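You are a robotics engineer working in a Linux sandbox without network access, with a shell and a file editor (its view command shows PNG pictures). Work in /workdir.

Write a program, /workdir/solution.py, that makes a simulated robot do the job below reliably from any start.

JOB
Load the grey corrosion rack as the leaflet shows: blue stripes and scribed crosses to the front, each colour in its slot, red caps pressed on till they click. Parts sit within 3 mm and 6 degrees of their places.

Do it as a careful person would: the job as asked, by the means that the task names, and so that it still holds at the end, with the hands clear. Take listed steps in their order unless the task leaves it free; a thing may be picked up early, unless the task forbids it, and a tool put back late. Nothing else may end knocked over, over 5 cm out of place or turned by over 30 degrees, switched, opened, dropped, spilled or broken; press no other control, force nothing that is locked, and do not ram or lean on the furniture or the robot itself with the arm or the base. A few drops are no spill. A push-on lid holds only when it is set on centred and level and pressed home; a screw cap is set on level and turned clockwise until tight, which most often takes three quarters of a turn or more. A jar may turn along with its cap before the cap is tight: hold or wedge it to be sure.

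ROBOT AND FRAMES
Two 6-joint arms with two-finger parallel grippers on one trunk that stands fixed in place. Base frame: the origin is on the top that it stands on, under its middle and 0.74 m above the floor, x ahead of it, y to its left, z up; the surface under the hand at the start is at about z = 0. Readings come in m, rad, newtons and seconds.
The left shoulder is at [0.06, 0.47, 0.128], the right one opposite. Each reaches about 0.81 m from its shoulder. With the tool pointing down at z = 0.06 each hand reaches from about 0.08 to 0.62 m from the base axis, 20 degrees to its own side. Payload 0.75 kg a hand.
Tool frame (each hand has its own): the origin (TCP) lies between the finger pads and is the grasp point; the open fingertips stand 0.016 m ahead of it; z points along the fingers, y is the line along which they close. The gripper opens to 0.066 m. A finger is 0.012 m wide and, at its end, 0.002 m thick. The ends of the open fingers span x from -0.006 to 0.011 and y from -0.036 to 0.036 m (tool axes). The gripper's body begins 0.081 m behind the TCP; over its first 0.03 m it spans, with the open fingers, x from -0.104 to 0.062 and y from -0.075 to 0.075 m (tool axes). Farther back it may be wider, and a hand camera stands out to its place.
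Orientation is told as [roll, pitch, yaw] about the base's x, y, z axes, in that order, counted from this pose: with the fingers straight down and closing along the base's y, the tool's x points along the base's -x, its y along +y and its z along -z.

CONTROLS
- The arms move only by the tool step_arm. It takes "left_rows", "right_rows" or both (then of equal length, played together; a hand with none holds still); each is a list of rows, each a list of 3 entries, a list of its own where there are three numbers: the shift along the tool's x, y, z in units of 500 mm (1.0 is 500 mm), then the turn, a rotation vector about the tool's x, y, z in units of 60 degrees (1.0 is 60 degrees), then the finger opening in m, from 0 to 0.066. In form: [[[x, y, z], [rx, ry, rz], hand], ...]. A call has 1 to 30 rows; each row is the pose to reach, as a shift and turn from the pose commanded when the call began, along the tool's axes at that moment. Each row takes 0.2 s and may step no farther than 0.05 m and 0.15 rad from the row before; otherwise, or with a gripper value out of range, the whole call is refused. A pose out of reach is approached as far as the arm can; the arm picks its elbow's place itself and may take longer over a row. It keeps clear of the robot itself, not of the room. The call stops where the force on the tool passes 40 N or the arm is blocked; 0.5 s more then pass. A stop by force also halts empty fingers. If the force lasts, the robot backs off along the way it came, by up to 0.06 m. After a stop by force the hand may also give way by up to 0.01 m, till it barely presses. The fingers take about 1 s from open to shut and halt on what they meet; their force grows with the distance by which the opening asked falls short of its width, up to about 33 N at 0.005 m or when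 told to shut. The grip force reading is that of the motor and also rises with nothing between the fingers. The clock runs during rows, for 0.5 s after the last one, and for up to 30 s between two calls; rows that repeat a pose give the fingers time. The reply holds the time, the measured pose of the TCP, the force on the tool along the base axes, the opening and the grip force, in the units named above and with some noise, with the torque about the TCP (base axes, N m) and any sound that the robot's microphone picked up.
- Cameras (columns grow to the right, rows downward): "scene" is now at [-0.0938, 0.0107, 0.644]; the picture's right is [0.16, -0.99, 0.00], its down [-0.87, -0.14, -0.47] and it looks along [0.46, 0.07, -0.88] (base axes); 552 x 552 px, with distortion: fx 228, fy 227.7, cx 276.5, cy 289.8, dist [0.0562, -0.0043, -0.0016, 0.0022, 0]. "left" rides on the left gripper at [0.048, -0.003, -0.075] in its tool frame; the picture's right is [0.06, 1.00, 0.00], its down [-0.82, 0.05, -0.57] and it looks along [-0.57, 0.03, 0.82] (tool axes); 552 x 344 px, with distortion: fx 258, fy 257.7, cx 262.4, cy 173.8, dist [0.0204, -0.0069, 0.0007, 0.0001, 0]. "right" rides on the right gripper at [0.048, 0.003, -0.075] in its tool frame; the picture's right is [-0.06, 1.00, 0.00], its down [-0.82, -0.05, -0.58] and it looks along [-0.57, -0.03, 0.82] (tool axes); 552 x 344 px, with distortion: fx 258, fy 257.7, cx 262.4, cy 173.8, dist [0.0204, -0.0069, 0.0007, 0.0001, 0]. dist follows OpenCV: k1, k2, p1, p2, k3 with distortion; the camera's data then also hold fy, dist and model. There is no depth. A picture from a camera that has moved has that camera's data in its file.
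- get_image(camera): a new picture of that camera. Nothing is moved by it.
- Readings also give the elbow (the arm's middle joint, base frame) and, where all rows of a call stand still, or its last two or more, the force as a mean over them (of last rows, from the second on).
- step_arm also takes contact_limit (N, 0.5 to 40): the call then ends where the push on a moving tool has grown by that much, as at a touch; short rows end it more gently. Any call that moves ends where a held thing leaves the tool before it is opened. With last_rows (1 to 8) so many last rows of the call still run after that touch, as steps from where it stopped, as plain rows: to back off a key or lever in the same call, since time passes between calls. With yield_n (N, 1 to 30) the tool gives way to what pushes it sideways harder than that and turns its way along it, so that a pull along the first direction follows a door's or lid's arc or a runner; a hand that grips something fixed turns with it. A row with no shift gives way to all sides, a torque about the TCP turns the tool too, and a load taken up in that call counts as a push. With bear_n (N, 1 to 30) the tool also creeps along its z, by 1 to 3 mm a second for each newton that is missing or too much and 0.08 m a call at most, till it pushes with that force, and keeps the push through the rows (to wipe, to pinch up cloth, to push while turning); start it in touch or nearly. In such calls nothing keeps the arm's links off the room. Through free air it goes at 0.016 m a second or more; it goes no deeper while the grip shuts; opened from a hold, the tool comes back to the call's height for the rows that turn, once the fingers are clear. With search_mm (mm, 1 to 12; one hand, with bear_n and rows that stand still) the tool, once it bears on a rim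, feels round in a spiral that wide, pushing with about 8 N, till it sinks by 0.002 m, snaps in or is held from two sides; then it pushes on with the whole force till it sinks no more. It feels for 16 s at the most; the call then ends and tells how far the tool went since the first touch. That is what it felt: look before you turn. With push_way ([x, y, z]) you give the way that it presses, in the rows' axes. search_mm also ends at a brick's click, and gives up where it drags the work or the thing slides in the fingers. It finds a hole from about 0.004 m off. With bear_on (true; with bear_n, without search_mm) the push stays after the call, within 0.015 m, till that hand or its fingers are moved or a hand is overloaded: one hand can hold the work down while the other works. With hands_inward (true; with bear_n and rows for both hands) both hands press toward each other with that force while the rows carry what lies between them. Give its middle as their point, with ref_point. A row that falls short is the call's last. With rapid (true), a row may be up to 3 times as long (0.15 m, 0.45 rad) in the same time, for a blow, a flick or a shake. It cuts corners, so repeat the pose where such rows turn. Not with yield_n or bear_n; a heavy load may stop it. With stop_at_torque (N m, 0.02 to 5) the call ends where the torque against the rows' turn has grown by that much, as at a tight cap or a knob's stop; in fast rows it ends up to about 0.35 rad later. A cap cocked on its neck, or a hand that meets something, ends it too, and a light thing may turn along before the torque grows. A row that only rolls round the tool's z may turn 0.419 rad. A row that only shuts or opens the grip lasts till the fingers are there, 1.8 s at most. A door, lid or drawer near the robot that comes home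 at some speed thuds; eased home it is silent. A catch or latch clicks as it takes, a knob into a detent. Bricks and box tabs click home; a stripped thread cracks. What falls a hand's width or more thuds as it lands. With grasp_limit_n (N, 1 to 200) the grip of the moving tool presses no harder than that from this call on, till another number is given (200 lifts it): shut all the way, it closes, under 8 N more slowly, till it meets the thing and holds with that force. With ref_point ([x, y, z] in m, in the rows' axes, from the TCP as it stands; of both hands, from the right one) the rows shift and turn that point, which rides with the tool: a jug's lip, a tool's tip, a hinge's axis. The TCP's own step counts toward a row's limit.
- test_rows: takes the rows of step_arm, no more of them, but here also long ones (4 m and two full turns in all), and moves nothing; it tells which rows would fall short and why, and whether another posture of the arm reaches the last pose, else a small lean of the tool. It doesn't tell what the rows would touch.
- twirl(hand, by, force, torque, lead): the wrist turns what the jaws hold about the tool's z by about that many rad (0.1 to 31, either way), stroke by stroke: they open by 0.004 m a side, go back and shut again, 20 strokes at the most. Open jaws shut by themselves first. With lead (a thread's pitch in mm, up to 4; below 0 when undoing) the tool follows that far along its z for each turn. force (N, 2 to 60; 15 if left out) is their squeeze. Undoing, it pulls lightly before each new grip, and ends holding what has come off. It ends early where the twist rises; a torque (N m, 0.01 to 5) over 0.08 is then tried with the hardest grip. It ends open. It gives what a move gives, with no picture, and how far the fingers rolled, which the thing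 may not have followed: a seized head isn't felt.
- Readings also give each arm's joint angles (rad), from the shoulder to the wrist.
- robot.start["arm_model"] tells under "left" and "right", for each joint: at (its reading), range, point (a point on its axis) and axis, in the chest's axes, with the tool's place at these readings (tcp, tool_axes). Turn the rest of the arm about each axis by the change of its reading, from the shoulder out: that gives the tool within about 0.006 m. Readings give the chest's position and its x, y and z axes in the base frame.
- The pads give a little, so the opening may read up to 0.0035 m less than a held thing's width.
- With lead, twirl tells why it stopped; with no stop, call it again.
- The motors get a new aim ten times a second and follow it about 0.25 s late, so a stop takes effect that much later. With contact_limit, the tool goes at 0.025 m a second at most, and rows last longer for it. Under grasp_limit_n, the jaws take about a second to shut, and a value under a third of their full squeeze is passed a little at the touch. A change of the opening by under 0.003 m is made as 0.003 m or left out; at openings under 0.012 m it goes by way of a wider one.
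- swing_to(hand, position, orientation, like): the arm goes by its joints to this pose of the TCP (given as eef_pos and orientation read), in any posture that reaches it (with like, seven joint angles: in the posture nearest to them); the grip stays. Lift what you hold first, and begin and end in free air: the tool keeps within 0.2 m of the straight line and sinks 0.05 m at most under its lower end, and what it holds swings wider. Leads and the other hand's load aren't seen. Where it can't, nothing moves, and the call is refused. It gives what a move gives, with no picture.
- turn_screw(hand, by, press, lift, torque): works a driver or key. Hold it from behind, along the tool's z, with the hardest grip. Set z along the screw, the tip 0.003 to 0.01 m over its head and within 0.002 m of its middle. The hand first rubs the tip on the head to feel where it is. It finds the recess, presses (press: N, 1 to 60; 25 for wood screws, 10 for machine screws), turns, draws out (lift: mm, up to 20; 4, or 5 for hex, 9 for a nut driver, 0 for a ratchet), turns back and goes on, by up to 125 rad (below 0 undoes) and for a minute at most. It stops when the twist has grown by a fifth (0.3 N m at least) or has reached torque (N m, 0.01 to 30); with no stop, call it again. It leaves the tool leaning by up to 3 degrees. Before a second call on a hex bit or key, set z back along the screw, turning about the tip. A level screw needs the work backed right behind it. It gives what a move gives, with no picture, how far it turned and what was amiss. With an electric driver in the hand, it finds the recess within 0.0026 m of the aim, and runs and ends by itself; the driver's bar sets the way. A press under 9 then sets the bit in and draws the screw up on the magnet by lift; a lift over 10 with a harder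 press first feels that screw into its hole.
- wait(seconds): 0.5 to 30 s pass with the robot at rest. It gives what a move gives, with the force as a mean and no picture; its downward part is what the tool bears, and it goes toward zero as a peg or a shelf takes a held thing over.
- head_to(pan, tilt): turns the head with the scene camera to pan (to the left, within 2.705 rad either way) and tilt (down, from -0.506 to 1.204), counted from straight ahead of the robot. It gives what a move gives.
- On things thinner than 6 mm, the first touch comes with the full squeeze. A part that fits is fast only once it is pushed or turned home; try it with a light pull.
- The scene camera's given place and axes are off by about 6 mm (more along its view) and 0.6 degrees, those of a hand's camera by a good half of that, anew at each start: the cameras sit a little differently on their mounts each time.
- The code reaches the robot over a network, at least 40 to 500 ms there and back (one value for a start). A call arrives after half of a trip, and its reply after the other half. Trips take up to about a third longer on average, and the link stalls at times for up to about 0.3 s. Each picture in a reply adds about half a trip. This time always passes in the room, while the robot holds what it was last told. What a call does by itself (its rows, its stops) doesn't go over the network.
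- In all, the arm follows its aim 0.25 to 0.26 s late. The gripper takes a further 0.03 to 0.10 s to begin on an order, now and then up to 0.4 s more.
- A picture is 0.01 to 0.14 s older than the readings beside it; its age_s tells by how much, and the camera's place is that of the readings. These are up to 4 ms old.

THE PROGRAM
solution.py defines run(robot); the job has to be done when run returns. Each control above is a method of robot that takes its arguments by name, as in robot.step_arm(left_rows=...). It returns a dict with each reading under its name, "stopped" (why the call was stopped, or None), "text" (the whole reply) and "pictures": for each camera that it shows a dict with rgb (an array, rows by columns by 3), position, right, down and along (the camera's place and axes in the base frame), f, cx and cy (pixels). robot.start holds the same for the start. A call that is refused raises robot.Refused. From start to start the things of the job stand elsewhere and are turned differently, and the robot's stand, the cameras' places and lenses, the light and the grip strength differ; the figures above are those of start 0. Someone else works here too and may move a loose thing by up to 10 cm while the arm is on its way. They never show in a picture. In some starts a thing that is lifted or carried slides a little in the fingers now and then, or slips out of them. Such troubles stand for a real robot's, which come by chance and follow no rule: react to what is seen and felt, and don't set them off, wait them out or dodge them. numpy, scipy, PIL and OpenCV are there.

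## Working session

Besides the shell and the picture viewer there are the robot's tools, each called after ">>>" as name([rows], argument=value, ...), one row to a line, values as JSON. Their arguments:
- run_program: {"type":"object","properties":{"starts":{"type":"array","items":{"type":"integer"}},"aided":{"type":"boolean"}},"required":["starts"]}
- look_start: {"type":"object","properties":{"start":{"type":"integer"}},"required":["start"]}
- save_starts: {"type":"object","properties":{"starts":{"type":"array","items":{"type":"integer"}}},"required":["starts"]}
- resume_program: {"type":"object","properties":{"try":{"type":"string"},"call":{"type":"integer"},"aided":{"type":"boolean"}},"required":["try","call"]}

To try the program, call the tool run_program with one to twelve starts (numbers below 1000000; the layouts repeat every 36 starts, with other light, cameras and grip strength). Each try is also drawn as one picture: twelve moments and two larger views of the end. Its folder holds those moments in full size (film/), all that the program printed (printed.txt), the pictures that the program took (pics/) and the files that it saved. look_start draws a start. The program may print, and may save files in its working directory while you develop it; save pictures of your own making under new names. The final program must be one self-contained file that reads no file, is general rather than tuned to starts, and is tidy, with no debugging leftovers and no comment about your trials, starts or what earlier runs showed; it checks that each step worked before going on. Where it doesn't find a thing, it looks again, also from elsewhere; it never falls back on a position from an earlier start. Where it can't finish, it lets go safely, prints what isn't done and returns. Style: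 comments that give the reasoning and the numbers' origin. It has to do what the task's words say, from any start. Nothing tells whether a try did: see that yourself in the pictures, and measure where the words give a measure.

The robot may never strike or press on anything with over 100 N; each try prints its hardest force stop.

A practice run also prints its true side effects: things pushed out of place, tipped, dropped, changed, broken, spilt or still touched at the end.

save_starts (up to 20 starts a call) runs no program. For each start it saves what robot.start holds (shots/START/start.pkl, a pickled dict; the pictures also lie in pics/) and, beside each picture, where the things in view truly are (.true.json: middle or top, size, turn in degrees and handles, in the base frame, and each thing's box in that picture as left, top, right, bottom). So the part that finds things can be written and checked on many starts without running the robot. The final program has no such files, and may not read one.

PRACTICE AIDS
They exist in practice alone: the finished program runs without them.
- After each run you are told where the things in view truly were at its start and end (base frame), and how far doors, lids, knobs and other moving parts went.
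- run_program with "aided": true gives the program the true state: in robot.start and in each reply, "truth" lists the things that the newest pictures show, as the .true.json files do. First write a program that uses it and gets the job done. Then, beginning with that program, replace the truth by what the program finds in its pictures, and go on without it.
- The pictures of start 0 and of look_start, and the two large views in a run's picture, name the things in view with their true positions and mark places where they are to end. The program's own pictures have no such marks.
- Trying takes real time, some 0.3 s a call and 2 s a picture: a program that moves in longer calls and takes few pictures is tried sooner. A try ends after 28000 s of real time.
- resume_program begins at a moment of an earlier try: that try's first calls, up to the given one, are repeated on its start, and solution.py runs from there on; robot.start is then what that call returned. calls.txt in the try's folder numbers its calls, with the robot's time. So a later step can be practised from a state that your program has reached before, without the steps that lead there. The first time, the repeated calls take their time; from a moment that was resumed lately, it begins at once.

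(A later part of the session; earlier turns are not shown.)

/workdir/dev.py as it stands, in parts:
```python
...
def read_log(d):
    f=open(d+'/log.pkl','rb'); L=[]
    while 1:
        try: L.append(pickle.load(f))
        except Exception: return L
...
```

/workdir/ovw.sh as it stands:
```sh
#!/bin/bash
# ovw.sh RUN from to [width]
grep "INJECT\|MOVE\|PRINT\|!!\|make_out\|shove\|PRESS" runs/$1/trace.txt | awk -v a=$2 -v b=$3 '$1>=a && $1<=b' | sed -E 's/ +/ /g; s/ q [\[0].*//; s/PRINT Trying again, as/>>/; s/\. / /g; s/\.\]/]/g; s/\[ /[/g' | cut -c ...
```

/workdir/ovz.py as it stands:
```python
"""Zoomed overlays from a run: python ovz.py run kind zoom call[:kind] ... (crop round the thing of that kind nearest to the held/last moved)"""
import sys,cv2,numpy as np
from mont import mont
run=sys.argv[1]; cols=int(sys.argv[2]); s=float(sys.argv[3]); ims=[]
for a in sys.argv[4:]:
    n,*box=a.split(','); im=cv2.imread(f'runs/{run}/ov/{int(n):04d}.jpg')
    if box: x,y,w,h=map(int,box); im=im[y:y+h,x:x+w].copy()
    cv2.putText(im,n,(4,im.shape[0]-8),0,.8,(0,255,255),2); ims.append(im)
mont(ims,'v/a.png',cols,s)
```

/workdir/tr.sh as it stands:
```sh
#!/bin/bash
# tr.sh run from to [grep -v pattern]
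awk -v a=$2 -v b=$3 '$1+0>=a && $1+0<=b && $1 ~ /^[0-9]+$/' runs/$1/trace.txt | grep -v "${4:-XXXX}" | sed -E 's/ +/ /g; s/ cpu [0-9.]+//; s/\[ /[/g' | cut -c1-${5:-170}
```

>>> run_program(starts=[27,29,30,31,32,33,34,0])

```text
start 27: the program ran to its end; ended at 1202 s after 747 calls; force stops 2, the hardest at 40 N; side effects: none; picture: runs/029_start27/film.png
truly, at the start (base frame, m): slotted bar middle [0.378, 0.294, 0.011], turned -84.0 degrees; slotted bar middle [0.484, 0.274, 0.011], turned -91.0 degrees; scribed panel middle [0.29, 0.386, 0.051], turned -86.0 degrees; scribed panel middle [0.226, 0.381, 0.051], turned -86.0 degrees; scribed panel middle [0.299, 0.266, 0.051], turned -86.0 degrees; scribed panel middle [0.235, 0.261, 0.051], turned -86.0 degrees; scribed panel middle [0.303, 0.206, 0.051], turned -86.0 degrees; scribed panel middle [0.24, 0.201, 0.051], turned -86.0 degrees; scribed panel middle [0.294, 0.326, 0.051], turned -86.0 degrees; scribed panel middle [0.231, 0.321, 0.051], turned -86.0 degrees; rod sample middle [0.34, -0.366, 0.057], turned -90.0 degrees; measuring tube middle [0.5, -0.293, 0.06], turned -90.0 degrees; fog funnel middle [0.089, -0.211, 0.036], turned -61.0 degrees; rod sample middle [0.34, -0.416, 0.057], turned -90.0 degrees; measuring tube middle [0.5, -0.389, 0.06], turned -90.0 degrees; masking cap middle [0.342, -0.242, 0.017], turned -164.0 degrees
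truly, at the end (base frame, m): slotted bar middle [0.288, -0.054, 0.034], turned -90.0 degrees; slotted bar middle [0.354, -0.055, 0.034], turned -90.0 degrees; scribed panel middle [0.297, 0.036, 0.064], turned -90.0 degrees; scribed panel middle [0.363, -0.146, 0.064], turned -90.0 degrees; scribed panel middle [0.297, -0.085, 0.064], turned -90.0 degrees; scribed panel middle [0.297, -0.144, 0.064], turned -90.0 degrees; scribed panel middle [0.363, 0.034, 0.064], turned -90.0 degrees; scribed panel middle [0.363, -0.026, 0.064], turned -90.0 degrees; scribed panel middle [0.363, -0.086, 0.064], turned -90.0 degrees; scribed panel middle [0.297, -0.024, 0.064], turned -90.0 degrees; rod sample middle [0.43, -0.09, 0.07], turned -60.0 degrees; measuring tube middle [0.43, -0.167, 0.073], turned -60.0 degrees; fog funnel middle [0.43, 0.057, 0.121], turned 2.0 degrees; rod sample middle [0.43, -0.02, 0.07], turned -75.0 degrees; measuring tube middle [0.43, 0.057, 0.073], turned -45.0 degrees; fog funnel middle [0.43, -0.167, 0.121], turned 41.0 degrees
Trying again, as the rod has slid in the fingers. x1; Trying again, as the right arm was stopped: stopped in row 3 (right ha x2; Trying again, as the cap did not click. x3; Trying again, as the red panel has slid in the fingers. x1; Not done: caps. x1

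start 29: the program ran to its end; ended at 1333 s after 815 calls; force stops 0; side effects: none; picture: runs/029_start29/film.png
truly, at the start (base frame, m): slotted bar middle [0.395, 0.265, 0.011], turned -103.0 degrees; slotted bar middle [0.605, 0.169, 0.011], turned 144.0 degrees; scribed panel middle [0.291, 0.3, 0.051], turned -108.0 degrees; scribed panel middle [0.23, 0.32, 0.051], turned -108.0 degrees; scribed panel middle [0.255, 0.186, 0.051], turned -108.0 degrees; scribed panel middle [0.194, 0.205, 0.051], turned -108.0 degrees; scribed panel middle [0.237, 0.129, 0.051], turned -108.0 degrees; scribed panel middle [0.176, 0.148, 0.051], turned -108.0 degrees; scribed panel middle [0.273, 0.243, 0.051], turned -108.0 degrees; scribed panel middle [0.212, 0.262, 0.051], turned -108.0 degrees; rod sample middle [0.303, -0.434, 0.057], turned -83.0 degrees; measuring tube middle [0.453, -0.341, 0.06], turned -83.0 degrees; fog funnel middle [0.054, -0.269, 0.036], turned 132.0 degrees; rod sample middle [0.31, -0.484, 0.057], turned -83.0 degrees; measuring tube middle [0.465, -0.436, 0.06], turned -83.0 degrees; fog funnel middle [0.386, -0.492, 0.046], turned -172.0 degrees
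truly, at the end (base frame, m): slotted bar middle [0.354, -0.104, 0.034], turned -90.0 degrees; slotted bar middle [0.288, -0.104, 0.034], turned -90.0 degrees; scribed panel middle [0.363, -0.135, 0.064], turned -90.0 degrees; scribed panel middle [0.363, -0.194, 0.064], turned -90.0 degrees; scribed panel middle [0.297, -0.135, 0.064], turned -90.0 degrees; scribed panel middle [0.297, -0.194, 0.064], turned -90.0 degrees; scribed panel middle [0.364, -0.014, 0.064], turned -90.0 degrees; scribed panel middle [0.364, -0.074, 0.064], turned -90.0 degrees; scribed panel middle [0.297, -0.015, 0.064], turned -90.0 degrees; scribed panel middle [0.297, -0.075, 0.064], turned -90.0 degrees; rod sample middle [0.43, -0.14, 0.07], turned -46.0 degrees; measuring tube middle [0.43, 0.008, 0.073], turned -45.0 degrees; fog funnel middle [0.43, 0.008, 0.121], turned 25.0 degrees; rod sample middle [0.43, -0.07, 0.07], turned -53.0 degrees; measuring tube middle [0.43, -0.217, 0.073], turned -59.0 degrees; fog funnel middle [0.43, -0.217, 0.121], turned -132.0 degrees
Trying again, as the tube lies otherwise than it seemed. x1; Trying again, as the funnel is not where it was. x1; Trying again, as the green panel lies otherwise than it seemed. x1; Trying again, as the green panel has slid in the fingers. x1; Trying again, as the yellow panel has slid in the fingers. x1; Trying again, as the red panel has slid in the fingers. x1; Trying again, as the red panel does not go into its seat. x1; Trying again, as the left arm cannot reach that far. x1; The rack is loaded. x1

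start 30: the program ran to its end; ended at 1068 s after 641 calls; force stops 0; side effects: none; picture: runs/029_start30/film.png
truly, at the start (base frame, m): slotted bar middle [0.418, 0.405, 0.011], turned -93.0 degrees; slotted bar middle [0.495, 0.458, 0.011], turned 93.0 degrees; scribed panel middle [0.358, 0.518, 0.051], turned -94.0 degrees; scribed panel middle [0.294, 0.522, 0.051], turned -94.0 degrees; scribed panel middle [0.35, 0.398, 0.051], turned -94.0 degrees; scribed panel middle [0.286, 0.402, 0.051], turned -94.0 degrees; scribed panel middle [0.346, 0.338, 0.051], turned -94.0 degrees; scribed panel middle [0.282, 0.343, 0.051], turned -94.0 degrees; scribed panel middle [0.354, 0.458, 0.051], turned -94.0 degrees; scribed panel middle [0.29, 0.462, 0.051], turned -94.0 degrees; rod sample middle [0.208, -0.283, 0.057], turned -71.0 degrees; measuring tube middle [0.336, -0.163, 0.06], turned -71.0 degrees; fog funnel middle [0.17, 0.066, 0.036], turned -80.0 degrees; rod sample middle [0.224, -0.331, 0.057], turned -71.0 degrees; measuring tube middle [0.367, -0.254, 0.06], turned -71.0 degrees; fog funnel middle [0.498, -0.167, 0.036], turned -131.0 degrees
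truly, at the end (base frame, m): slotted bar middle [0.288, 0.094, 0.034], turned -90.0 degrees; slotted bar middle [0.354, 0.095, 0.034], turned -90.0 degrees; scribed panel middle [0.297, 0.184, 0.064], turned -90.0 degrees; scribed panel middle [0.363, 0.006, 0.064], turned -90.0 degrees; scribed panel middle [0.297, 0.064, 0.064], turned -90.0 degrees; scribed panel middle [0.297, 0.005, 0.064], turned -90.0 degrees; scribed panel middle [0.364, 0.186, 0.064], turned -90.0 degrees; scribed panel middle [0.363, 0.126, 0.064], turned -90.0 degrees; scribed panel middle [0.363, 0.065, 0.064], turned -90.0 degrees; scribed panel middle [0.297, 0.125, 0.064], turned -90.0 degrees; rod sample middle [0.43, 0.06, 0.07], turned -106.0 degrees; measuring tube middle [0.43, 0.207, 0.073], turned -58.0 degrees; fog funnel middle [0.43, 0.207, 0.12], turned -32.0 degrees; rod sample middle [0.43, 0.13, 0.07], turned -120.0 degrees; measuring tube middle [0.43, -0.017, 0.073], turned -59.0 degrees; fog funnel middle [0.43, -0.017, 0.12], turned -119.0 degrees
The rack is loaded. x1

start 31: the program ran to its end; ended at 1239 s after 760 calls; force stops 0; side effects: none; picture: runs/029_start31/film.png
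truly, at the start (base frame, m): slotted bar middle [0.432, 0.416, 0.011], turned 174.0 degrees; slotted bar middle [0.539, 0.249, 0.011], turned 165.0 degrees; scribed panel middle [0.275, 0.299, 0.051], turned -85.0 degrees; scribed panel middle [0.211, 0.294, 0.051], turned -85.0 degrees; scribed panel middle [0.285, 0.179, 0.051], turned -85.0 degrees; scribed panel middle [0.221, 0.174, 0.051], turned -85.0 degrees; scribed panel middle [0.289, 0.119, 0.051], turned -85.0 degrees; scribed panel middle [0.226, 0.114, 0.051], turned -85.0 degrees; scribed panel middle [0.28, 0.239, 0.051], turned -85.0 degrees; scribed panel middle [0.216, 0.234, 0.051], turned -85.0 degrees; rod sample middle [0.31, -0.428, 0.057], turned -114.0 degrees; measuring tube middle [0.486, -0.426, 0.06], turned -114.0 degrees; fog funnel middle [0.096, -0.253, 0.036], turned 132.0 degrees; rod sample middle [0.289, -0.473, 0.057], turned -114.0 degrees; measuring tube middle [0.446, -0.514, 0.06], turned -114.0 degrees; fog funnel middle [0.459, -0.319, 0.016], turned -44.0 degrees
truly, at the end (base frame, m): slotted bar middle [0.354, -0.105, 0.034], turned -90.0 degrees; slotted bar middle [0.288, -0.104, 0.034], turned -90.0 degrees; scribed panel middle [0.364, -0.135, 0.064], turned -90.0 degrees; scribed panel middle [0.364, -0.194, 0.064], turned -90.0 degrees; scribed panel middle [0.297, -0.135, 0.064], turned -90.0 degrees; scribed panel middle [0.297, -0.195, 0.064], turned -90.0 degrees; scribed panel middle [0.364, -0.015, 0.064], turned -90.0 degrees; scribed panel middle [0.364, -0.074, 0.064], turned -90.0 degrees; scribed panel middle [0.298, -0.015, 0.064], turned -90.0 degrees; scribed panel middle [0.297, -0.074, 0.064], turned -90.0 degrees; rod sample middle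 [0.43, -0.07, 0.07], turned -90.0 degrees; measuring tube middle [0.43, 0.007, 0.073], turned -74.0 degrees; fog funnel middle [0.43, 0.007, 0.12], turned 165.0 degrees; rod sample middle [0.43, -0.14, 0.07], turned -75.0 degrees; measuring tube middle [0.43, -0.217, 0.073], turned -76.0 degrees; fog funnel middle [0.43, -0.217, 0.12], turned 161.0 degrees
Trying again, as the green panel has slid in the fingers. x2; The rack is loaded. x1

start 32: the program ran to its end; ended at 1159 s after 631 calls; force stops 0; side effects: none; picture: runs/029_start32/film.png
truly, at the start (base frame, m): slotted bar middle [0.381, 0.378, 0.011], turned -86.0 degrees; slotted bar middle [0.55, 0.327, 0.011], turned -91.0 degrees; scribed panel middle [0.296, 0.487, 0.051], turned -102.0 degrees; scribed panel middle [0.233, 0.501, 0.051], turned -102.0 degrees; scribed panel middle [0.27, 0.37, 0.051], turned -102.0 degrees; scribed panel middle [0.207, 0.384, 0.051], turned -102.0 degrees; scribed panel middle [0.257, 0.312, 0.051], turned -102.0 degrees; scribed panel middle [0.194, 0.325, 0.051], turned -102.0 degrees; scribed panel middle [0.283, 0.429, 0.051], turned -102.0 degrees; scribed panel middle [0.22, 0.443, 0.051], turned -102.0 degrees; rod sample middle [0.23, -0.29, 0.057], turned -90.0 degrees; measuring tube middle [0.39, -0.217, 0.06], turned -90.0 degrees; fog funnel middle [0.301, -0.394, 0.036], turned -175.0 degrees; rod sample middle [0.23, -0.34, 0.057], turned -90.0 degrees; measuring tube middle [0.39, -0.313, 0.06], turned -90.0 degrees; fog funnel middle [0.09, -0.265, 0.036], turned 103.0 degrees
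truly, at the end (base frame, m): slotted bar middle [0.304, 0.044, 0.034], turned -90.0 degrees; slotted bar middle [0.238, 0.045, 0.034], turned -90.0 degrees; scribed panel middle [0.247, 0.136, 0.064], turned -90.0 degrees; scribed panel middle [0.314, -0.046, 0.064], turned -90.0 degrees; scribed panel middle [0.247, 0.016, 0.064], turned -90.0 degrees; scribed panel middle [0.248, -0.045, 0.064], turned -90.0 degrees; scribed panel middle [0.313, 0.134, 0.064], turned -90.0 degrees; scribed panel middle [0.314, 0.074, 0.064], turned -90.0 degrees; scribed panel middle [0.314, 0.014, 0.064], turned -90.0 degrees; scribed panel middle [0.247, 0.076, 0.064], turned -90.0 degrees; rod sample middle [0.38, 0.08, 0.07], turned -121.0 degrees; measuring tube middle [0.38, 0.157, 0.073], turned 15.0 degrees; fog funnel middle [0.38, 0.157, 0.12], turned -45.0 degrees; rod sample middle [0.38, 0.01, 0.07], turned -43.0 degrees; measuring tube middle [0.38, -0.067, 0.073], turned -74.0 degrees; fog funnel middle [0.38, -0.067, 0.12], turned 75.0 degrees
The rack is loaded. x1

start 33: the program ran to its end; ended at 1027 s after 658 calls; force stops 0; side effects: none; picture: runs/029_start33/film.png
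truly, at the start (base frame, m): slotted bar middle [0.45, 0.332, 0.011], turned -81.0 degrees; slotted bar middle [0.654, 0.348, 0.011], turned -124.0 degrees; scribed panel middle [0.269, 0.403, 0.051], turned -65.0 degrees; scribed panel middle [0.211, 0.376, 0.051], turned -65.0 degrees; scribed panel middle [0.32, 0.294, 0.051], turned -65.0 degrees; scribed panel middle [0.262, 0.267, 0.051], turned -65.0 degrees; scribed panel middle [0.346, 0.24, 0.051], turned -65.0 degrees; scribed panel middle [0.288, 0.213, 0.051], turned -65.0 degrees; scribed panel middle [0.295, 0.349, 0.051], turned -65.0 degrees; scribed panel middle [0.237, 0.321, 0.051], turned -65.0 degrees; rod sample middle [0.328, -0.323, 0.057], turned -91.0 degrees; measuring tube middle [0.489, -0.252, 0.06], turned -91.0 degrees; fog funnel middle [0.218, -0.395, 0.036], turned 61.0 degrees; rod sample middle [0.328, -0.373, 0.057], turned -91.0 degrees; measuring tube middle [0.488, -0.348, 0.06], turned -91.0 degrees; fog funnel middle [0.4, -0.469, 0.036], turned -38.0 degrees
truly, at the end (base frame, m): slotted bar middle [0.354, -0.005, 0.034], turned -90.0 degrees; slotted bar middle [0.288, -0.005, 0.034], turned -90.0 degrees; scribed panel middle [0.297, 0.085, 0.064], turned -90.0 degrees; scribed panel middle [0.297, 0.024, 0.064], turned -90.0 degrees; scribed panel middle [0.297, -0.036, 0.064], turned -90.0 degrees; scribed panel middle [0.297, -0.096, 0.064], turned -90.0 degrees; scribed panel middle [0.364, 0.084, 0.064], turned -90.0 degrees; scribed panel middle [0.363, 0.024, 0.064], turned -90.0 degrees; scribed panel middle [0.363, -0.035, 0.064], turned -90.0 degrees; scribed panel middle [0.363, -0.096, 0.064], turned -90.0 degrees; rod sample middle [0.43, -0.04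, 0.07], turned -74.0 degrees; measuring tube middle [0.43, -0.117, 0.073], turned -77.0 degrees; fog funnel middle [0.43, -0.117, 0.12], turned 73.0 degrees; rod sample middle [0.43, 0.03, 0.07], turned -60.0 degrees; measuring tube middle [0.43, 0.107, 0.073], turned 29.0 degrees; fog funnel middle [0.43, 0.107, 0.12], turned 125.0 degrees
Trying again, as the tube lies otherwise than it seemed. x1; Trying again, as the bar has slid in the fingers. x1; Trying again, as the black panel lies otherwise than it seemed. x1; The rack is loaded. x1

start 34: the program ran to its end; ended at 1107 s after 618 calls; force stops 0; side effects: none; picture: runs/029_start34/film.png
truly, at the start (base frame, m): slotted bar middle [0.405, 0.279, 0.011], turned -89.0 degrees; slotted bar middle [0.522, 0.259, 0.011], turned -102.0 degrees; scribed panel middle [0.317, 0.342, 0.051], turned -85.0 degrees; scribed panel middle [0.254, 0.337, 0.051], turned -85.0 degrees; scribed panel middle [0.327, 0.222, 0.051], turned -85.0 degrees; scribed panel middle [0.264, 0.217, 0.051], turned -85.0 degrees; scribed panel middle [0.332, 0.163, 0.051], turned -85.0 degrees; scribed panel middle [0.269, 0.157, 0.051], turned -85.0 degrees; scribed panel middle [0.322, 0.282, 0.051], turned -85.0 degrees; scribed panel middle [0.259, 0.277, 0.051], turned -85.0 degrees; rod sample middle [0.26, -0.382, 0.057], turned -84.0 degrees; measuring tube middle [0.412, -0.293, 0.06], turned -84.0 degrees; fog funnel middle [0.539, -0.385, 0.036], turned 76.0 degrees; rod sample middle [0.265, -0.432, 0.057], turned -84.0 degrees; measuring tube middle [0.422, -0.389, 0.06], turned -84.0 degrees; fog funnel middle [0.298, -0.521, 0.036], turned -29.0 degrees
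truly, at the end (base frame, m): slotted bar middle [0.288, -0.054, 0.034], turned -90.0 degrees; slotted bar middle [0.354, -0.055, 0.034], turned -90.0 degrees; scribed panel middle [0.297, 0.036, 0.064], turned -90.0 degrees; scribed panel middle [0.364, -0.146, 0.064], turned -90.0 degrees; scribed panel middle [0.298, -0.085, 0.064], turned -90.0 degrees; scribed panel middle [0.298, -0.145, 0.064], turned -90.0 degrees; scribed panel middle [0.364, 0.034, 0.064], turned -90.0 degrees; scribed panel middle [0.364, -0.026, 0.064], turned -90.0 degrees; scribed panel middle [0.364, -0.086, 0.064], turned -90.0 degrees; scribed panel middle [0.297, -0.024, 0.064], turned -90.0 degrees; rod sample middle [0.43, -0.09, 0.07], turned -60.0 degrees; measuring tube middle [0.43, 0.057, 0.073], turned -59.0 degrees; fog funnel middle [0.43, 0.057, 0.12], turned 31.0 degrees; rod sample middle [0.43, -0.02, 0.07], turned -75.0 degrees; measuring tube middle [0.43, -0.167, 0.073], turned -60.0 degrees; fog funnel middle [0.43, -0.167, 0.12], turned 30.0 degrees
The rack is loaded. x1

start 0: the program ran to its end; ended at 1315 s after 599 calls; force stops 0; side effects: none; picture: runs/029_start0/film.png
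truly, at the start (base frame, m): slotted bar middle [0.429, 0.463, 0.011], turned -95.0 degrees; slotted bar middle [0.513, 0.424, 0.011], turned -92.0 degrees; scribed panel middle [0.277, 0.519, 0.051], turned -68.0 degrees; scribed panel middle [0.218, 0.496, 0.051], turned -68.0 degrees; scribed panel middle [0.322, 0.408, 0.051], turned -68.0 degrees; scribed panel middle [0.262, 0.384, 0.051], turned -68.0 degrees; scribed panel middle [0.344, 0.352, 0.051], turned -68.0 degrees; scribed panel middle [0.284, 0.328, 0.051], turned -68.0 degrees; scribed panel middle [0.299, 0.464, 0.051], turned -68.0 degrees; scribed panel middle [0.24, 0.44, 0.051], turned -68.0 degrees; rod sample middle [0.163, -0.244, 0.057], turned -95.0 degrees; measuring tube middle [0.328, -0.185, 0.06], turned -95.0 degrees; fog funnel middle [0.218, -0.155, 0.046], turned 176.0 degrees; rod sample middle [0.159, -0.294, 0.057], turned -95.0 degrees; measuring tube middle [0.32, -0.28, 0.06], turned -95.0 degrees; fog funnel middle [0.475, -0.324, 0.036], turned -47.0 degrees
truly, at the end (base frame, m): slotted bar middle [0.367, 0.461, 0.016], turned -76.0 degrees; slotted bar middle [0.354, 0.095, 0.034], turned -90.0 degrees; scribed panel middle [0.275, 0.519, 0.051], turned -68.0 degrees; scribed panel middle [0.216, 0.495, 0.051], turned -68.0 degrees; scribed panel middle [0.363, 0.185, 0.064], turned -90.0 degrees; scribed panel middle [0.261, 0.384, 0.051], turned -68.0 degrees; scribed panel middle [0.342, 0.352, 0.051], turned -68.0 degrees; scribed panel middle [0.363, 0.124, 0.064], turned -90.0 degrees; scribed panel middle [0.364, 0.064, 0.064], turned -90.0 degrees; scribed panel middle [0.364, 0.005, 0.064], turned -90.0 degrees; rod sample middle [0.43, 0.06, 0.07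], turned -132.0 degrees; measuring tube middle [0.43, 0.207, 0.073], turned -90.0 degrees; fog funnel middle [0.43, 0.207, 0.121], turned -140.0 degrees; rod sample middle [0.43, 0.13, 0.07], turned -166.0 degrees; measuring tube middle [0.43, -0.017, 0.073], turned -90.0 degrees; fog funnel middle [0.43, -0.017, 0.121], turned -17.0 degrees
Trying again, as the rod has slid in the fingers. x1; Trying again, as the left arm was stopped: stopped in row 6 (left hand x1; Trying again, as the left arm was stopped: stopped in row 8 (left hand x1; Trying again, as no hand can bring a bar to its seat. x3; Not done: bars, panels of the front row. x1
```

```bash
cd /workdir && ./ovw.sh 029_start27 0 330 150; echo; ./ovw.sh 029_start0 300 480 170
```

```text
 76 137 MOVE right rod [336 -417 10] -> [430 -22 23] cost 0.2 (g0.1 pick 0.0 put 0.0) slant 15 cam low open 30 depth 26
 89 160 >> the rod has slid in the fingers.
 90 162 MOVE right rod [426 -23 73] -> [430 -23 23] cost 4.0 (g0.0 pick 0.0 put 0.0) slant 15 cam low open 30 depth 26
 107 183 MOVE right rod [334 -368 10] -> [429 -93 23] cost 0.0 (g0.0 pick 0.0 put 0.0) slant 0 cam high open 30 depth 26
 133 221 MOVE right cap [337 -315 10] -> [430 -23 104] cost 1.4 (g0.9 pick 0.4 put 0.0) slant 15 cam low open 29 depth 12
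 158 256 PRESS
 169 270 !! step_arm None snap
 171 273 MOVE right cap [341 -251 17] -> [430 -93 104] cost 6.2 (g4.3 pick 1.5 put 0.4) slant 75 cam low open 29 depth 12
 197 312 PRESS
 209 331 !! step_arm stopped in row 3 (right hand): the force on the tool passed its limit at 40 N (the readings are from after the stop); the command
 209 331 >> the right arm was stopped: stopped in row 3 (right hand): the force on the tool passed its limit at 40 N (the readings are from after the 
 215 344 PRESS
 230 369 >> the cap did not click.
 230 369 PRESS
 246 389 >> the cap did not click.
 246 389 PRESS
 257 402 !! step_arm stopped in row 3 (right hand): the force on the tool passed its limit at 40 N (the readings are from after the stop); the command
 257 402 >> the right arm was stopped: stopped in row 3 (right hand): the force on the tool passed its limit at 40 N (the readings are from after the 
 263 415 PRESS
 281 445 >> the cap did not click.
 285 451 MOVE right tube [496 -392 11] -> [431 55 23] cost 0.6 (g0.6 pick 0.0 put 0.1) slant 30 cam low open 42 depth 28
 310 487 MOVE right tube [496 -296 10] -> [429 -169 23] cost 0.0 (g0.0 pick 0.0 put 0.0) slant 0 cam high open 42 depth 28

 312 651 MOVE right funnel [470 -324 0] -> [424 -17 85] cost 0.6 (g0.6 pick 0.0 put 0.0) slant 30 cam low open 66 depth 38
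 348 722 MOVE left bar [508 425 0] -> [348 95 23] cost 2.6 (g0.4 pick 0.3 put 1.9) slant 0 cam high open 49 depth 29
 374 778 MOVE left bar [423 463 0] -> [282 95 23] cost 0.9 (g0.4 pick 0.4 put 0.1) slant 0 cam high open 49 depth 29
 384 802 !! step_arm stopped in row 6 (left hand): the held thing left the tool; the commanded pose is now the measured one thud
 384 802 >> the left arm was stopped: stopped in row 6 (left hand): the held thing left the tool; the commanded pose is now the measured one.
 401 839 make_out bar 0.86 [375.6 458.7 11.6] [-0.0, -0.0, 1.0] cpu 10.2
 404 854 MOVE left bar [375 459 1] -> [282 95 23] cost 1.2 (g0.9 pick 0.3 put 0.0) slant 10 cam low open 49 depth 29
 414 881 !! step_arm stopped in row 8 (left hand): the held thing left the tool; the commanded pose is now the measured one thud
 414 881 >> the left arm was stopped: stopped in row 8 (left hand): the held thing left the tool; the commanded pose is now the measured one.
 431 918 make_out bar 0.90 [360.7 455.6 39.2] [-0.9, -0.22, -0.37] cpu 10.2
 434 933 >> no hand can bring a bar to its seat.
 446 959 make_out bar 0.91 [360.2 459 38.7] [-0.9, -0.22, -0.37] cpu 8.7
 449 972 >> no hand can bring a bar to its seat.
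 461 998 make_out bar 0.93 [361.9 465 30.8] [-0.9, -0.22, -0.37] cpu 8.7
 464 1012 >> no hand can bring a bar to its seat.
 476 1038 make_out bar 0.94 [363.1 460.2 31.2] [-0.9, -0.22, -0.37] cpu 8.7
 479 1051 MOVE left red panel [234 440 14] -> [344 5 29] cost 3.2 (g0.1 pick 0.1 put 3.1) slant 10 cam low open 28 depth 5
```

```bash
cd /workdir && ./tr.sh 029_start27 171 232 ' fit \|get_image\|wait' 130; ./tr.sh 029_start0 374 416 ' fit \|get_image\|wait' 130; ls runs/029_start27/ov | tr '\n' ' ' | grep -o '01[7-9]...... \|02[0-3]...... ' | tr -d '\n'
```

```text
 171 273 line [-0.6 0.3 -2.3] 6mrad gap 0.0 ~
 171 273 press cap -> None
 171 273 choose 
 171 273 MOVE right cap [341. -251. 17.] -> [430. -93. 104.] cost 6.2 (g4.3 pick 1.5 put 0.4) slant 75 cam low open 29 depth 12 q 
 173 278 fingers 29 -> 29.1
 176 282 recognise cap 1.40 [342. -252.4 17.4] [-0.3 1. -0. ]
 176 282 recognise cap 1.41 [342. -252.4 17.4] [-0.3 1. -0. ]
 176 282 look_again cap -> True
 177 285 line [0.1 0.4 -0.1] 4mrad gap 29.1 ~
 178 287 line [-0.2 0.6 -0.7] 7mrad gap 29.1 
 179 289 fingers 0 -> 14.5
 180 291 line [-1.1 0.9 -0.5] 6mrad gap 14.5 ~
 184 296 measure_held -> False
 185 299 line [-0.7 -0.2 -1. ] 6mrad gap 14.5 
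 186 300 line [-0.4 0. 0.1] 4mrad gap 14.5 
 187 303 line [-1. -0.5 -1.4] 3mrad gap 14.5 
 188 305 line [-0.3 -0.4 -0.3] 6mrad gap 14.5 
 191 306 measure_held -> False
 193 309 fingers 29 -> 29.4
 194 311 line [-0.9 -0.8 -2.6] 6mrad gap 29.4 ~
 197 312 sits cap 0.83 askew False
 197 312 verify cap -> None
 197 312 PRESS
 202 322 fingers 0 -> 0.0
 203 323 line [0.3 0. 1.8] 3mrad gap 0.0 
 204 326 line [0.2 0.7 1.2] 6mrad gap 0.0 
 209 331 !! step_arm stopped in row 3 (right hand): the force on the tool passed its limit at 40 N (the readings are from after th
 209 331 press cap -> the right arm was stopped: stopped in row 3 (right hand): the force on the tool passed its limit at 40 N (th
 209 331 PRINT Trying again, as the right arm was stopped: stopped in row 3 (right hand): the force on the tool passed its limit a
 209 331 RECOVER
 215 344 relocate -> None
 215 344 PRESS
 221 357 fingers 0 -> 0.0
 222 359 line [0.9 -0.3 1. ] 1mrad gap 0.0 
 223 361 line [-0.4 0.2 1.3] 4mrad gap 0.0 
 230 369 line [0.1 0.4 -1.7] 3mrad gap 0.0 ~
 230 369 press cap -> the cap did not click
 230 369 PRINT Trying again, as the cap did not click.
 230 369 RECOVER
 230 369 PRESS
 374 778 sits bar 0.93 askew False
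 374 778 verify bar -> None
 374 778 choose 
 374 778 MOVE left bar [423. 463. 0.] -> [282. 95. 23.] cost 0.9 (g0.4 pick 0.4 put 0.1) slant 0 cam high open 49 depth 29 q [-0. 
 376 784 fingers 49 -> 48.5
 379 791 look_again bar -> True
 380 793 line [0.3 0.3 0.6] 5mrad gap 48.5 ~
 381 796 line [-0.3 0.1 0.8] 6mrad gap 48.5 
 382 797 fingers 0 -> 31.5
 383 799 line [-1.8 -0.1 -1.9] 9mrad gap 31.5 ~
 384 802 !! step_arm stopped in row 6 (left hand): the held thing left the tool; the commanded pose is now the measured one thud
 384 802 PRINT Trying again, as the left arm was stopped: stopped in row 6 (left hand): the held thing left the tool; the commande
 384 802 RECOVER
 387 806 fingers 0 -> 0.0
 391 818 recognise bar 1.14 [375.6 457.4 0. ] [-0. -0. 1.]
 393 824 fingers 66 -> 66.0
 401 839 recognise bar 1.42 [376.1 458.4 0. ] [-0. -0. 1.]
 401 839 recognise bar 1.27 [376. 452.2 0.1] [-0. -0. 1.]
 401 839 recognise bar 1.20 [374. 469.4 0.1] [-0. 0. 1.]
 401 839 make_out bar 0.86 [375.6 458.7 11.6] [-0.0, -0.0, 1.0]
 404 854 inspect bar -> True
 404 854 look_round bar -> 1.01
 404 854 track_down bar -> True
 404 854 relocate -> None
 404 854 choose 
 404 854 MOVE left bar [375. 459. 1.] -> [282. 95. 23.] cost 1.2 (g0.9 pick 0.3 put 0.0) slant 10 cam low open 49 depth 29 q [0.1 
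 406 864 fingers 49 -> 49.0
 409 869 look_again bar -> True
 410 872 line [0.7 -0.8 0.5] 4mrad gap 49.0 ~
 411 874 line [0.2 -0.8 -1.3] 4mrad gap 49.0 
 412 876 fingers 0 -> 31.5
 413 878 line [-1. -0.6 -1.3] 6mrad gap 31.5 ~
 414 881 !! step_arm stopped in row 8 (left hand): the held thing left the tool; the commanded pose is now the measured one thud
 414 881 PRINT Trying again, as the left arm was stopped: stopped in row 8 (left hand): the held thing left the tool; the commande
 414 881 RECOVER
```

```bash
cd /workdir && ls runs/029_start27/ov | tr '\n' ' ' | cut -c300-620; echo; ls runs/029_start0/ov | tr '\n' ' ' | cut -c760-1100; echo; python - <<'E'
import dev, numpy as np
np.set_printoptions(suppress=True, precision=4, linewidth=200)
L=dev.read_log('runs/029_start27')
for k in list(range(160,171))+list(range(202,210))+list(range(221,231)):
    n,a,r=L[k]
    if 'right_eef_pos' in r: print(k,n, np.array(r['right_eef_pos']), np.array(r['right_ft_force']), r.get('heard'))
E
```

```text
32.jpg 0133.jpg 0137.jpg 0145.jpg 0146.jpg 0151.jpg 0152.jpg 0157.jpg 0158.jpg 0161.jpg 0162.jpg 0176.jpg 0183.jpg 0184.jpg 0190.jpg 0191.jpg 0196.jpg 0197.jpg 0200.jpg 0201.jpg 0215.jpg 0219.jpg 0220.jpg 0232.jpg 0233.jpg 0248.jpg 0249.jpg 0263.jpg 0267.jpg 0268.jpg 0285.jpg 0290.jpg 0297.jpg 0298.jpg 0303.jpg 0304.jpg

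8.jpg 0353.jpg 0360.jpg 0361.jpg 0366.jpg 0367.jpg 0373.jpg 0374.jpg 0379.jpg 0391.jpg 0395.jpg 0398.jpg 0401.jpg 0404.jpg 0409.jpg 0421.jpg 0425.jpg 0428.jpg 0431.jpg 0434.jpg 0437.jpg 0440.jpg 0443.jpg 0446.jpg 0449.jpg 0452.jpg 0455.jpg 0458.jpg 0461.jpg 0464.jpg 0467.jpg 0470.jpg 0473.jpg 0476.jpg 0479.jpg 0484.jpg 0491.jpg 0492.jpg 04

160 wait [ 0.4299 -0.0112  0.1701] [11.5 15.1  3.5] None
163 step_arm [ 0.4293 -0.012   0.1693] [ 5.6  6.  -0.5] None
164 step_arm [ 0.4297 -0.0115  0.1506] [-4.5 -5.3 -4.2] None
165 step_arm [ 0.4308 -0.009   0.1447] [6.1 5.8 1.6] None
166 step_arm [ 0.4278 -0.01    0.1436] [3.4 3.4 9.7] None
167 step_arm [ 0.4266 -0.0101  0.1431] [ 2.3  2.4 16.3] None
168 step_arm [ 0.4274 -0.0106  0.1431] [-0.4 -1.2 22.3] None
169 step_arm [ 0.4291 -0.0089  0.1425] [-4.3 -4.5 26.6] snap
170 step_arm [ 0.4296 -0.0093  0.1434] [-1.1 -3.6 -2. ] None
202 step_arm [ 0.4359 -0.0805  0.1691] [-1.1 -1.4 -4.4] None
203 step_arm [ 0.4358 -0.0787  0.1496] [5.8 5.1 1.2] None
204 step_arm [ 0.4357 -0.078   0.143 ] [5.4 6.6 0.9] None
205 step_arm [ 0.4334 -0.0769  0.1419] [-1.7 -1.6  6. ] None
206 step_arm [ 0.4323 -0.0777  0.1413] [-3.4 -3.6 12.6] None
207 step_arm [ 0.4334 -0.0771  0.1411] [-1.5 -0.5 21.1] None
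208 step_arm [ 0.434  -0.076   0.1407] [ 3.2  4.4 29.1] None
209 step_arm [ 0.4342 -0.0755  0.1407] [5.2 4.9 5.8] snap
221 step_arm [ 0.4326 -0.0774  0.1654] [-7.8 -7.8 -1.6] None
222 step_arm [ 0.4363 -0.0797  0.1489] [4.  5.4 0.5] None
223 step_arm [ 0.4349 -0.0792  0.143 ] [-5.4 -6.7 -4.6] None
224 step_arm [ 0.4319 -0.0788  0.1405] [-7.9 -8.2  2.6] None
225 step_arm [ 0.4329 -0.0773  0.1405] [ 0.7  1.  14.1] None
226 step_arm [ 0.4328 -0.0778  0.1406] [ 5.2  6.2 23.9] None
227 step_arm [ 0.4321 -0.0775  0.1405] [-3.1 -1.6 24. ] None
228 step_arm [ 0.4326 -0.0782  0.1404] [ 1.3  1.5 32.6] None
229 step_arm [ 0.4337 -0.078   0.1452] [-4.1 -4.6 -1.6] None
230 step_arm [ 0.4337 -0.0778  0.1657] [-11.4 -12.1  -4.9] None
```

```bash
cd /workdir && python ovz.py 029_start0 2 .6 425 428 431 476; cat src/p6_plan.py | sed -n 130,330p
```

```text
        for drift in [np.zeros(3)] + [rot_z(a * DEG)[:, 0] * 0.02 for a in range(0, 360, 45)]:
            n = step_up(arm, rungs[-1], drift)
            if n is not None:
                options.append((min(spare(n), spare((n + rungs[-1]) / 2) + 4 * MM) - 0.1 * np.linalg.norm(drift), n))
                if not drift.any() and options[0][0] >= min(TRAVEL_ROOM - 1e-6, spares[-1] - 0.5 * MM):
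                    break
        if not options or max(o[0] for o in options) < min(spares[0], 2 * MM) - 3 * MM:
            break
        rungs.append(max(options, key=lambda option: option[0])[1])
        spares.append(spare(rungs[-1]))
    return rungs


def crossing(arm, start, goal, room):
    """Postures that lead up from the start, across as low as is free, and down to the goal. An
    empty hand crosses above the loose parts if it can, in case one of them has been moved."""
    ladders = [ladder(arm, q, room) for q in (start, goal)]
    above = copy(room)
    for above.floor in [room.floor] if arm.held else [max(room.floor, 0.07), room.floor]:
        ends = [[rungs[:k + 1] for k, q in enumerate(rungs) if above.free(arm, q)] for rungs in ladders]
        for up, down in sorted(product(*ends), key=lambda pair: len(pair[0]) + len(pair[1])):
            if above.allows(arm, up[-1], down[-1]):
                return up[1:] + down[::-1]
    return None


def escapes(arm, room):
    """Short straight moves that give a hand in a tight place more room, as postures."""
    now = room.spare(arm, arm.q, arm.gap, TRAVEL_ROOM, arm.held)
    for way in (-arm.T[:3, 2], unit(UP - arm.T[:3, 2]), UP, unit(shoulder(arm.hand) + UP * 0.3 - arm.T[:3, 3])):
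        path = [arm.q]
        for distance in (0.01, 0.02, 0.035, 0.05, 0.07):
            path += [q for q in arm.solutions(shifted(arm.T, way * distance), 0.03)
                     if np.abs(q - path[-1]).max() < 0.5][:1]
        spare = [room.spare(arm, q, arm.gap, TRAVEL_ROOM, arm.held) for q in path[1:]]
        if len(spare) == 5 and min(spare) > min(now, 0) - 1 * MM and spare[-1] > now:
            yield path[1:]


def route(arm, goal, room):
    """A free way to the goal; if need be, the hand turns at a place high before its shoulder."""
    corners = crossing(arm, arm.q, goal, room)
    for turn in (0.4, -0.2, 0.9):
        if corners is None:
            way = -turn * SIDE[arm.hand]
            via = arm.solutions(tool_pose(apply(at(*shoulder(arm.hand), way), (0.3, 0, 0.22)), way, 0.6))[0]
            first = crossing(arm, arm.q, np.r_[via[:5], arm.q[5]], room)
            second = first and crossing(arm, np.r_[via[:5], goal[5]], goal, room)
            if second and room.allows(arm, first[-1], np.r_[via[:5], goal[5]]):
                corners = first + [np.r_[via[:5], goal[5]]] + second
    return corners


def blind(points):
    """Which points (tool frame) are outside the hand camera's picture or behind the open fingers."""
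    x, y, z = (points - CAMERA).T
    down, aside = np.arctan2(-x, z), np.arctan2(np.abs(y), np.hypot(x, z))
    return (down < 3 * DEG) | (aside > 42 * DEG) | (down > 22 * DEG) & (aside > 15 * DEG)


def viewpoints(arm, point, distances, tilts, spins=(0,)):
    """Postures from which the hand's camera looks at the point, each with the camera's place."""
    ahead = heading(point - shoulder(arm.hand))
    for distance, tilt, turn, spin in product(distances, tilts, range(-180, 180, 30), spins):
        R = tool_pose(point, ahead + turn * DEG, tilt * DEG, spin * DEG)[:3, :3]
        eye = point - distance * R @ SIGHT
        for q in arm.solutions(pose(R, eye - R @ CAMERA)):
            if strain(q) < 2 and q[4] > 0 and abs(q[3]) < 1.6:
                yield q, eye


def grasps(thing):
    """All ways to hold the thing, with a cost for slant and for the later choices."""
    found = []
    for grip in GRIPS[thing.kind]:
        numbered = map(enumerate, (grip.points, grip.depths, grip.plays))
        for ((a, (y, z)), (b, depth), (c, play)), slant, spin in product(product(*numbered), grip.slants, grip.spins):
            cost = grip.cost + ((slant - grip.slants[0]) / 40) ** 2 + 0.4 * (spin * slant > 0)
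            for way in grip.headings[:1 + (slant > 0)]:
                tool = tool_pose((0, y * MM, z * MM), way * DEG, slant * DEG, spin * DEG)
                local = at(PAD_MIDDLE_X, 0, depth * MM) @ inv(tool)
                if thing.shape.distance(apply(inv(local), HAND.skin)).min() > BODY_ROOM:
                    found.append(Grasp(cost + 1.5 * (a > 0) + 0.4 * b + c, local, (grip.width + 2 * play) * MM, grip))
    return sorted(found, key=lambda grasp: grasp.cost)


def turns(kind, base, place):
    """The place, with a round thing turned in all ways that leave the fingers closing level."""
    if not kind.turned:
        return [place]
    upright = abs((base @ place.local)[2, 2]) > 0.9
    return [place._replace(local=place.local @ at(yaw=a * DEG)) for a in range(0, 360, 15 if upright else 180)]


def way_out(T, depth):
    """The direction in which a thing at T comes free."""
    return T[:3, 2] if depth else UP


def stations(arm, grasp, base, places):
    found, back = [], inv(grasp.local)
    for place in places:
        tool = base @ place.local @ back
        if tool[2, 2] < 0.1:
            found += [Station(strain(q) + place.cost, q, place) for q in arm.solutions(tool)]
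    return sorted((s for s in found if s.cost < np.inf), key=lambda s: s.cost)


def tightness(arm, grasp, seat, station, room):
    """Cost for the lack of room at a station and on the straight ways into and out of it."""
    T = seat.pose(station.place.local)
    tool, spare = T @ inv(grasp.local), 8 * MM
    out = way_out(T, station.place.depth) * (station.place.depth + SLIDE[seat.kind])
    for step, shares in ((-APPROACH * tool[:3, 2], (0, 0.15, 0.35, 0.65, 1)), (out, (0.3, 0.65, 1))):
        q = station.q
        for share in shares:
            found = [n for n in arm.solutions(shifted(tool, share * step), 0.05)
                     if np.abs(n - q).max() < 0.6 and n[2] > 0.45 and abs(n[4]) > 0.15]
            if not found:
                return np.inf
            q = found[0]
            spare = room.spare(arm, q, grasp.opening, spare)
            if spare < 0:
                return np.inf
    return 2.5 * (1 - spare / (8 * MM)) ** 2


def shoves(arms, thing, obstacles):
    """Ways to push a loose thing to where a hand can take it: arm, posture beside it, and step."""
    others = [t for t in obstacles if t is not thing]
    room, skin = Room(others), apply(thing.T, thing.kind.skin) + UP * 5 * MM
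    for length, way in product((0.03, 0.06, 0.09), [rot_z(a * DEG)[:, 0] for a in range(0, 360, 30)]):
        if min(room.gap(skin + way * s, 2 * MM) for s in np.linspace(0.005, length, 8)) < min(room.gap(skin, 2 * MM), 1.9 * MM):
            continue
        behind = thing.middle - way * np.arange(0, 0.2, MM)[:, None]
        tip = behind[np.argmax(thing.shape.distance(apply(inv(thing.T), behind)) > SHOVE_GAP)]
        tip[2], step, options = skin[:, 2].min() + 2 * MM, way * (length + SHOVE_GAP), []
        for arm, tilt in product(arms, range(0, 50, 8)):
            tool = tool_pose(tip, heading(tip - shoulder(arm.hand)), tilt * DEG) @ at(-PAD_MIDDLE_X, 0, -FINGERTIP_Z)
            path = [tool @ at(z=-APPROACH), tool, shifted(tool, step / 2), shifted(tool, step)]
            path = [q for T in path for q in arm.solutions(T)[:1] if strain(q) < np.inf]
            if len(path) == 4 and min(room.spare(arm, q, 0.0, MM) for q in path) > 0:
                options.append((strain(path[1]) + (tilt / 20) ** 2, arm, path[1], step))
        if options and Moves(arms, Thing(thing.kind, shifted(thing.T, way * length)), others).can_take(EASY):
            yield min(options, key=lambda option: option[0])


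class Moves:
    """Plans for moving one thing. What is found out for a grasp at one seat serves for all plans."""

    def __init__(self, arms, thing, obstacles):
        self.thing, self.room = thing, Room([t for t in obstacles if t is not thing])
        self.here = Seat(thing.kind, thing, STANDING, thing.seat.home.depth / MM if thing.seat else 0)
        self.choices = list(product(grasps(thing), arms))
        self.in_hand = [(arm.grasp._replace(cost=0.0, local=thing.local), arm) for arm in arms if arm.held is thing]
        self.reached, self.best = {}, {}

    def reach(self, grasp, arm, seat, taking):
        """The postures for taking the thing from the seat or putting it there, room apart."""
        key = id(grasp), arm, seat, taking
        if key not in self.reached:
            base = seat.pose(STANDING)
            places = [p for place in ([seat.home] if taking else seat.entries) for p in turns(seat.kind, base, place)]
            self.reached[key] = stations(arm, grasp, base, places)
        return self.reached[key]

    def station(self, grasp, arm, seat, taking):
        """The cheapest of these postures with the room counted in, or None."""
        key = id(grasp), arm, seat, taking
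        if key not in self.best:
            best = Station(HARDEST, None, None)
            for station in self.reach(grasp, arm, seat, taking):
                if station.cost < best.cost:
                    cost = station.cost + tightness(arm, grasp, seat, station, self.room)
                    best = station._replace(cost=cost) if cost < best.cost else best
            self.best[key] = best if best.place else None
        return self.best[key]

    def can_take(self, limit=np.inf):
        found = (self.station(*choice, self.here, True) for choice in self.choices)
        return bool(self.in_hand) or any(station and station.cost < limit for station in found)

    def plan(self, seat, limit, source=None):
        """The cheapest way under `limit` to bring the thing to the seat, or None. It is taken from
        the seat `source` if that is given, else from where it is, which may be in a hand."""
        held, best = self.in_hand and not source, None
        ends = [(seat, False)] if held else [(seat, False), (source, True)] if source else [(self.here, True), (seat, False)]
        for grasp, arm in self.in_hand if held else self.choices:
            cost = grasp.cost + sum(4.0 if s is seat else 1.5 for a, local, s in self.thing.failures
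                                    if a is arm and np.allclose(local, grasp.local, atol=0.05))
            if cost >= limit or not all(self.reach(grasp, arm, *end) for end in ends):
                continue
            if cost + sum(self.reach(grasp, arm, *end)[0].cost for end in ends) < limit and all(
                    self.station(grasp, arm, *end) for end in ends):
                chosen = {end[1]: self.station(grasp, arm, *end) for end in ends}
                cost += sum(station.cost for station in chosen.values())
                if cost < limit:
                    best, limit = Plan(cost, arm, self.thing, grasp, chosen.get(True), seat, chosen[False]), cost
        return best
```

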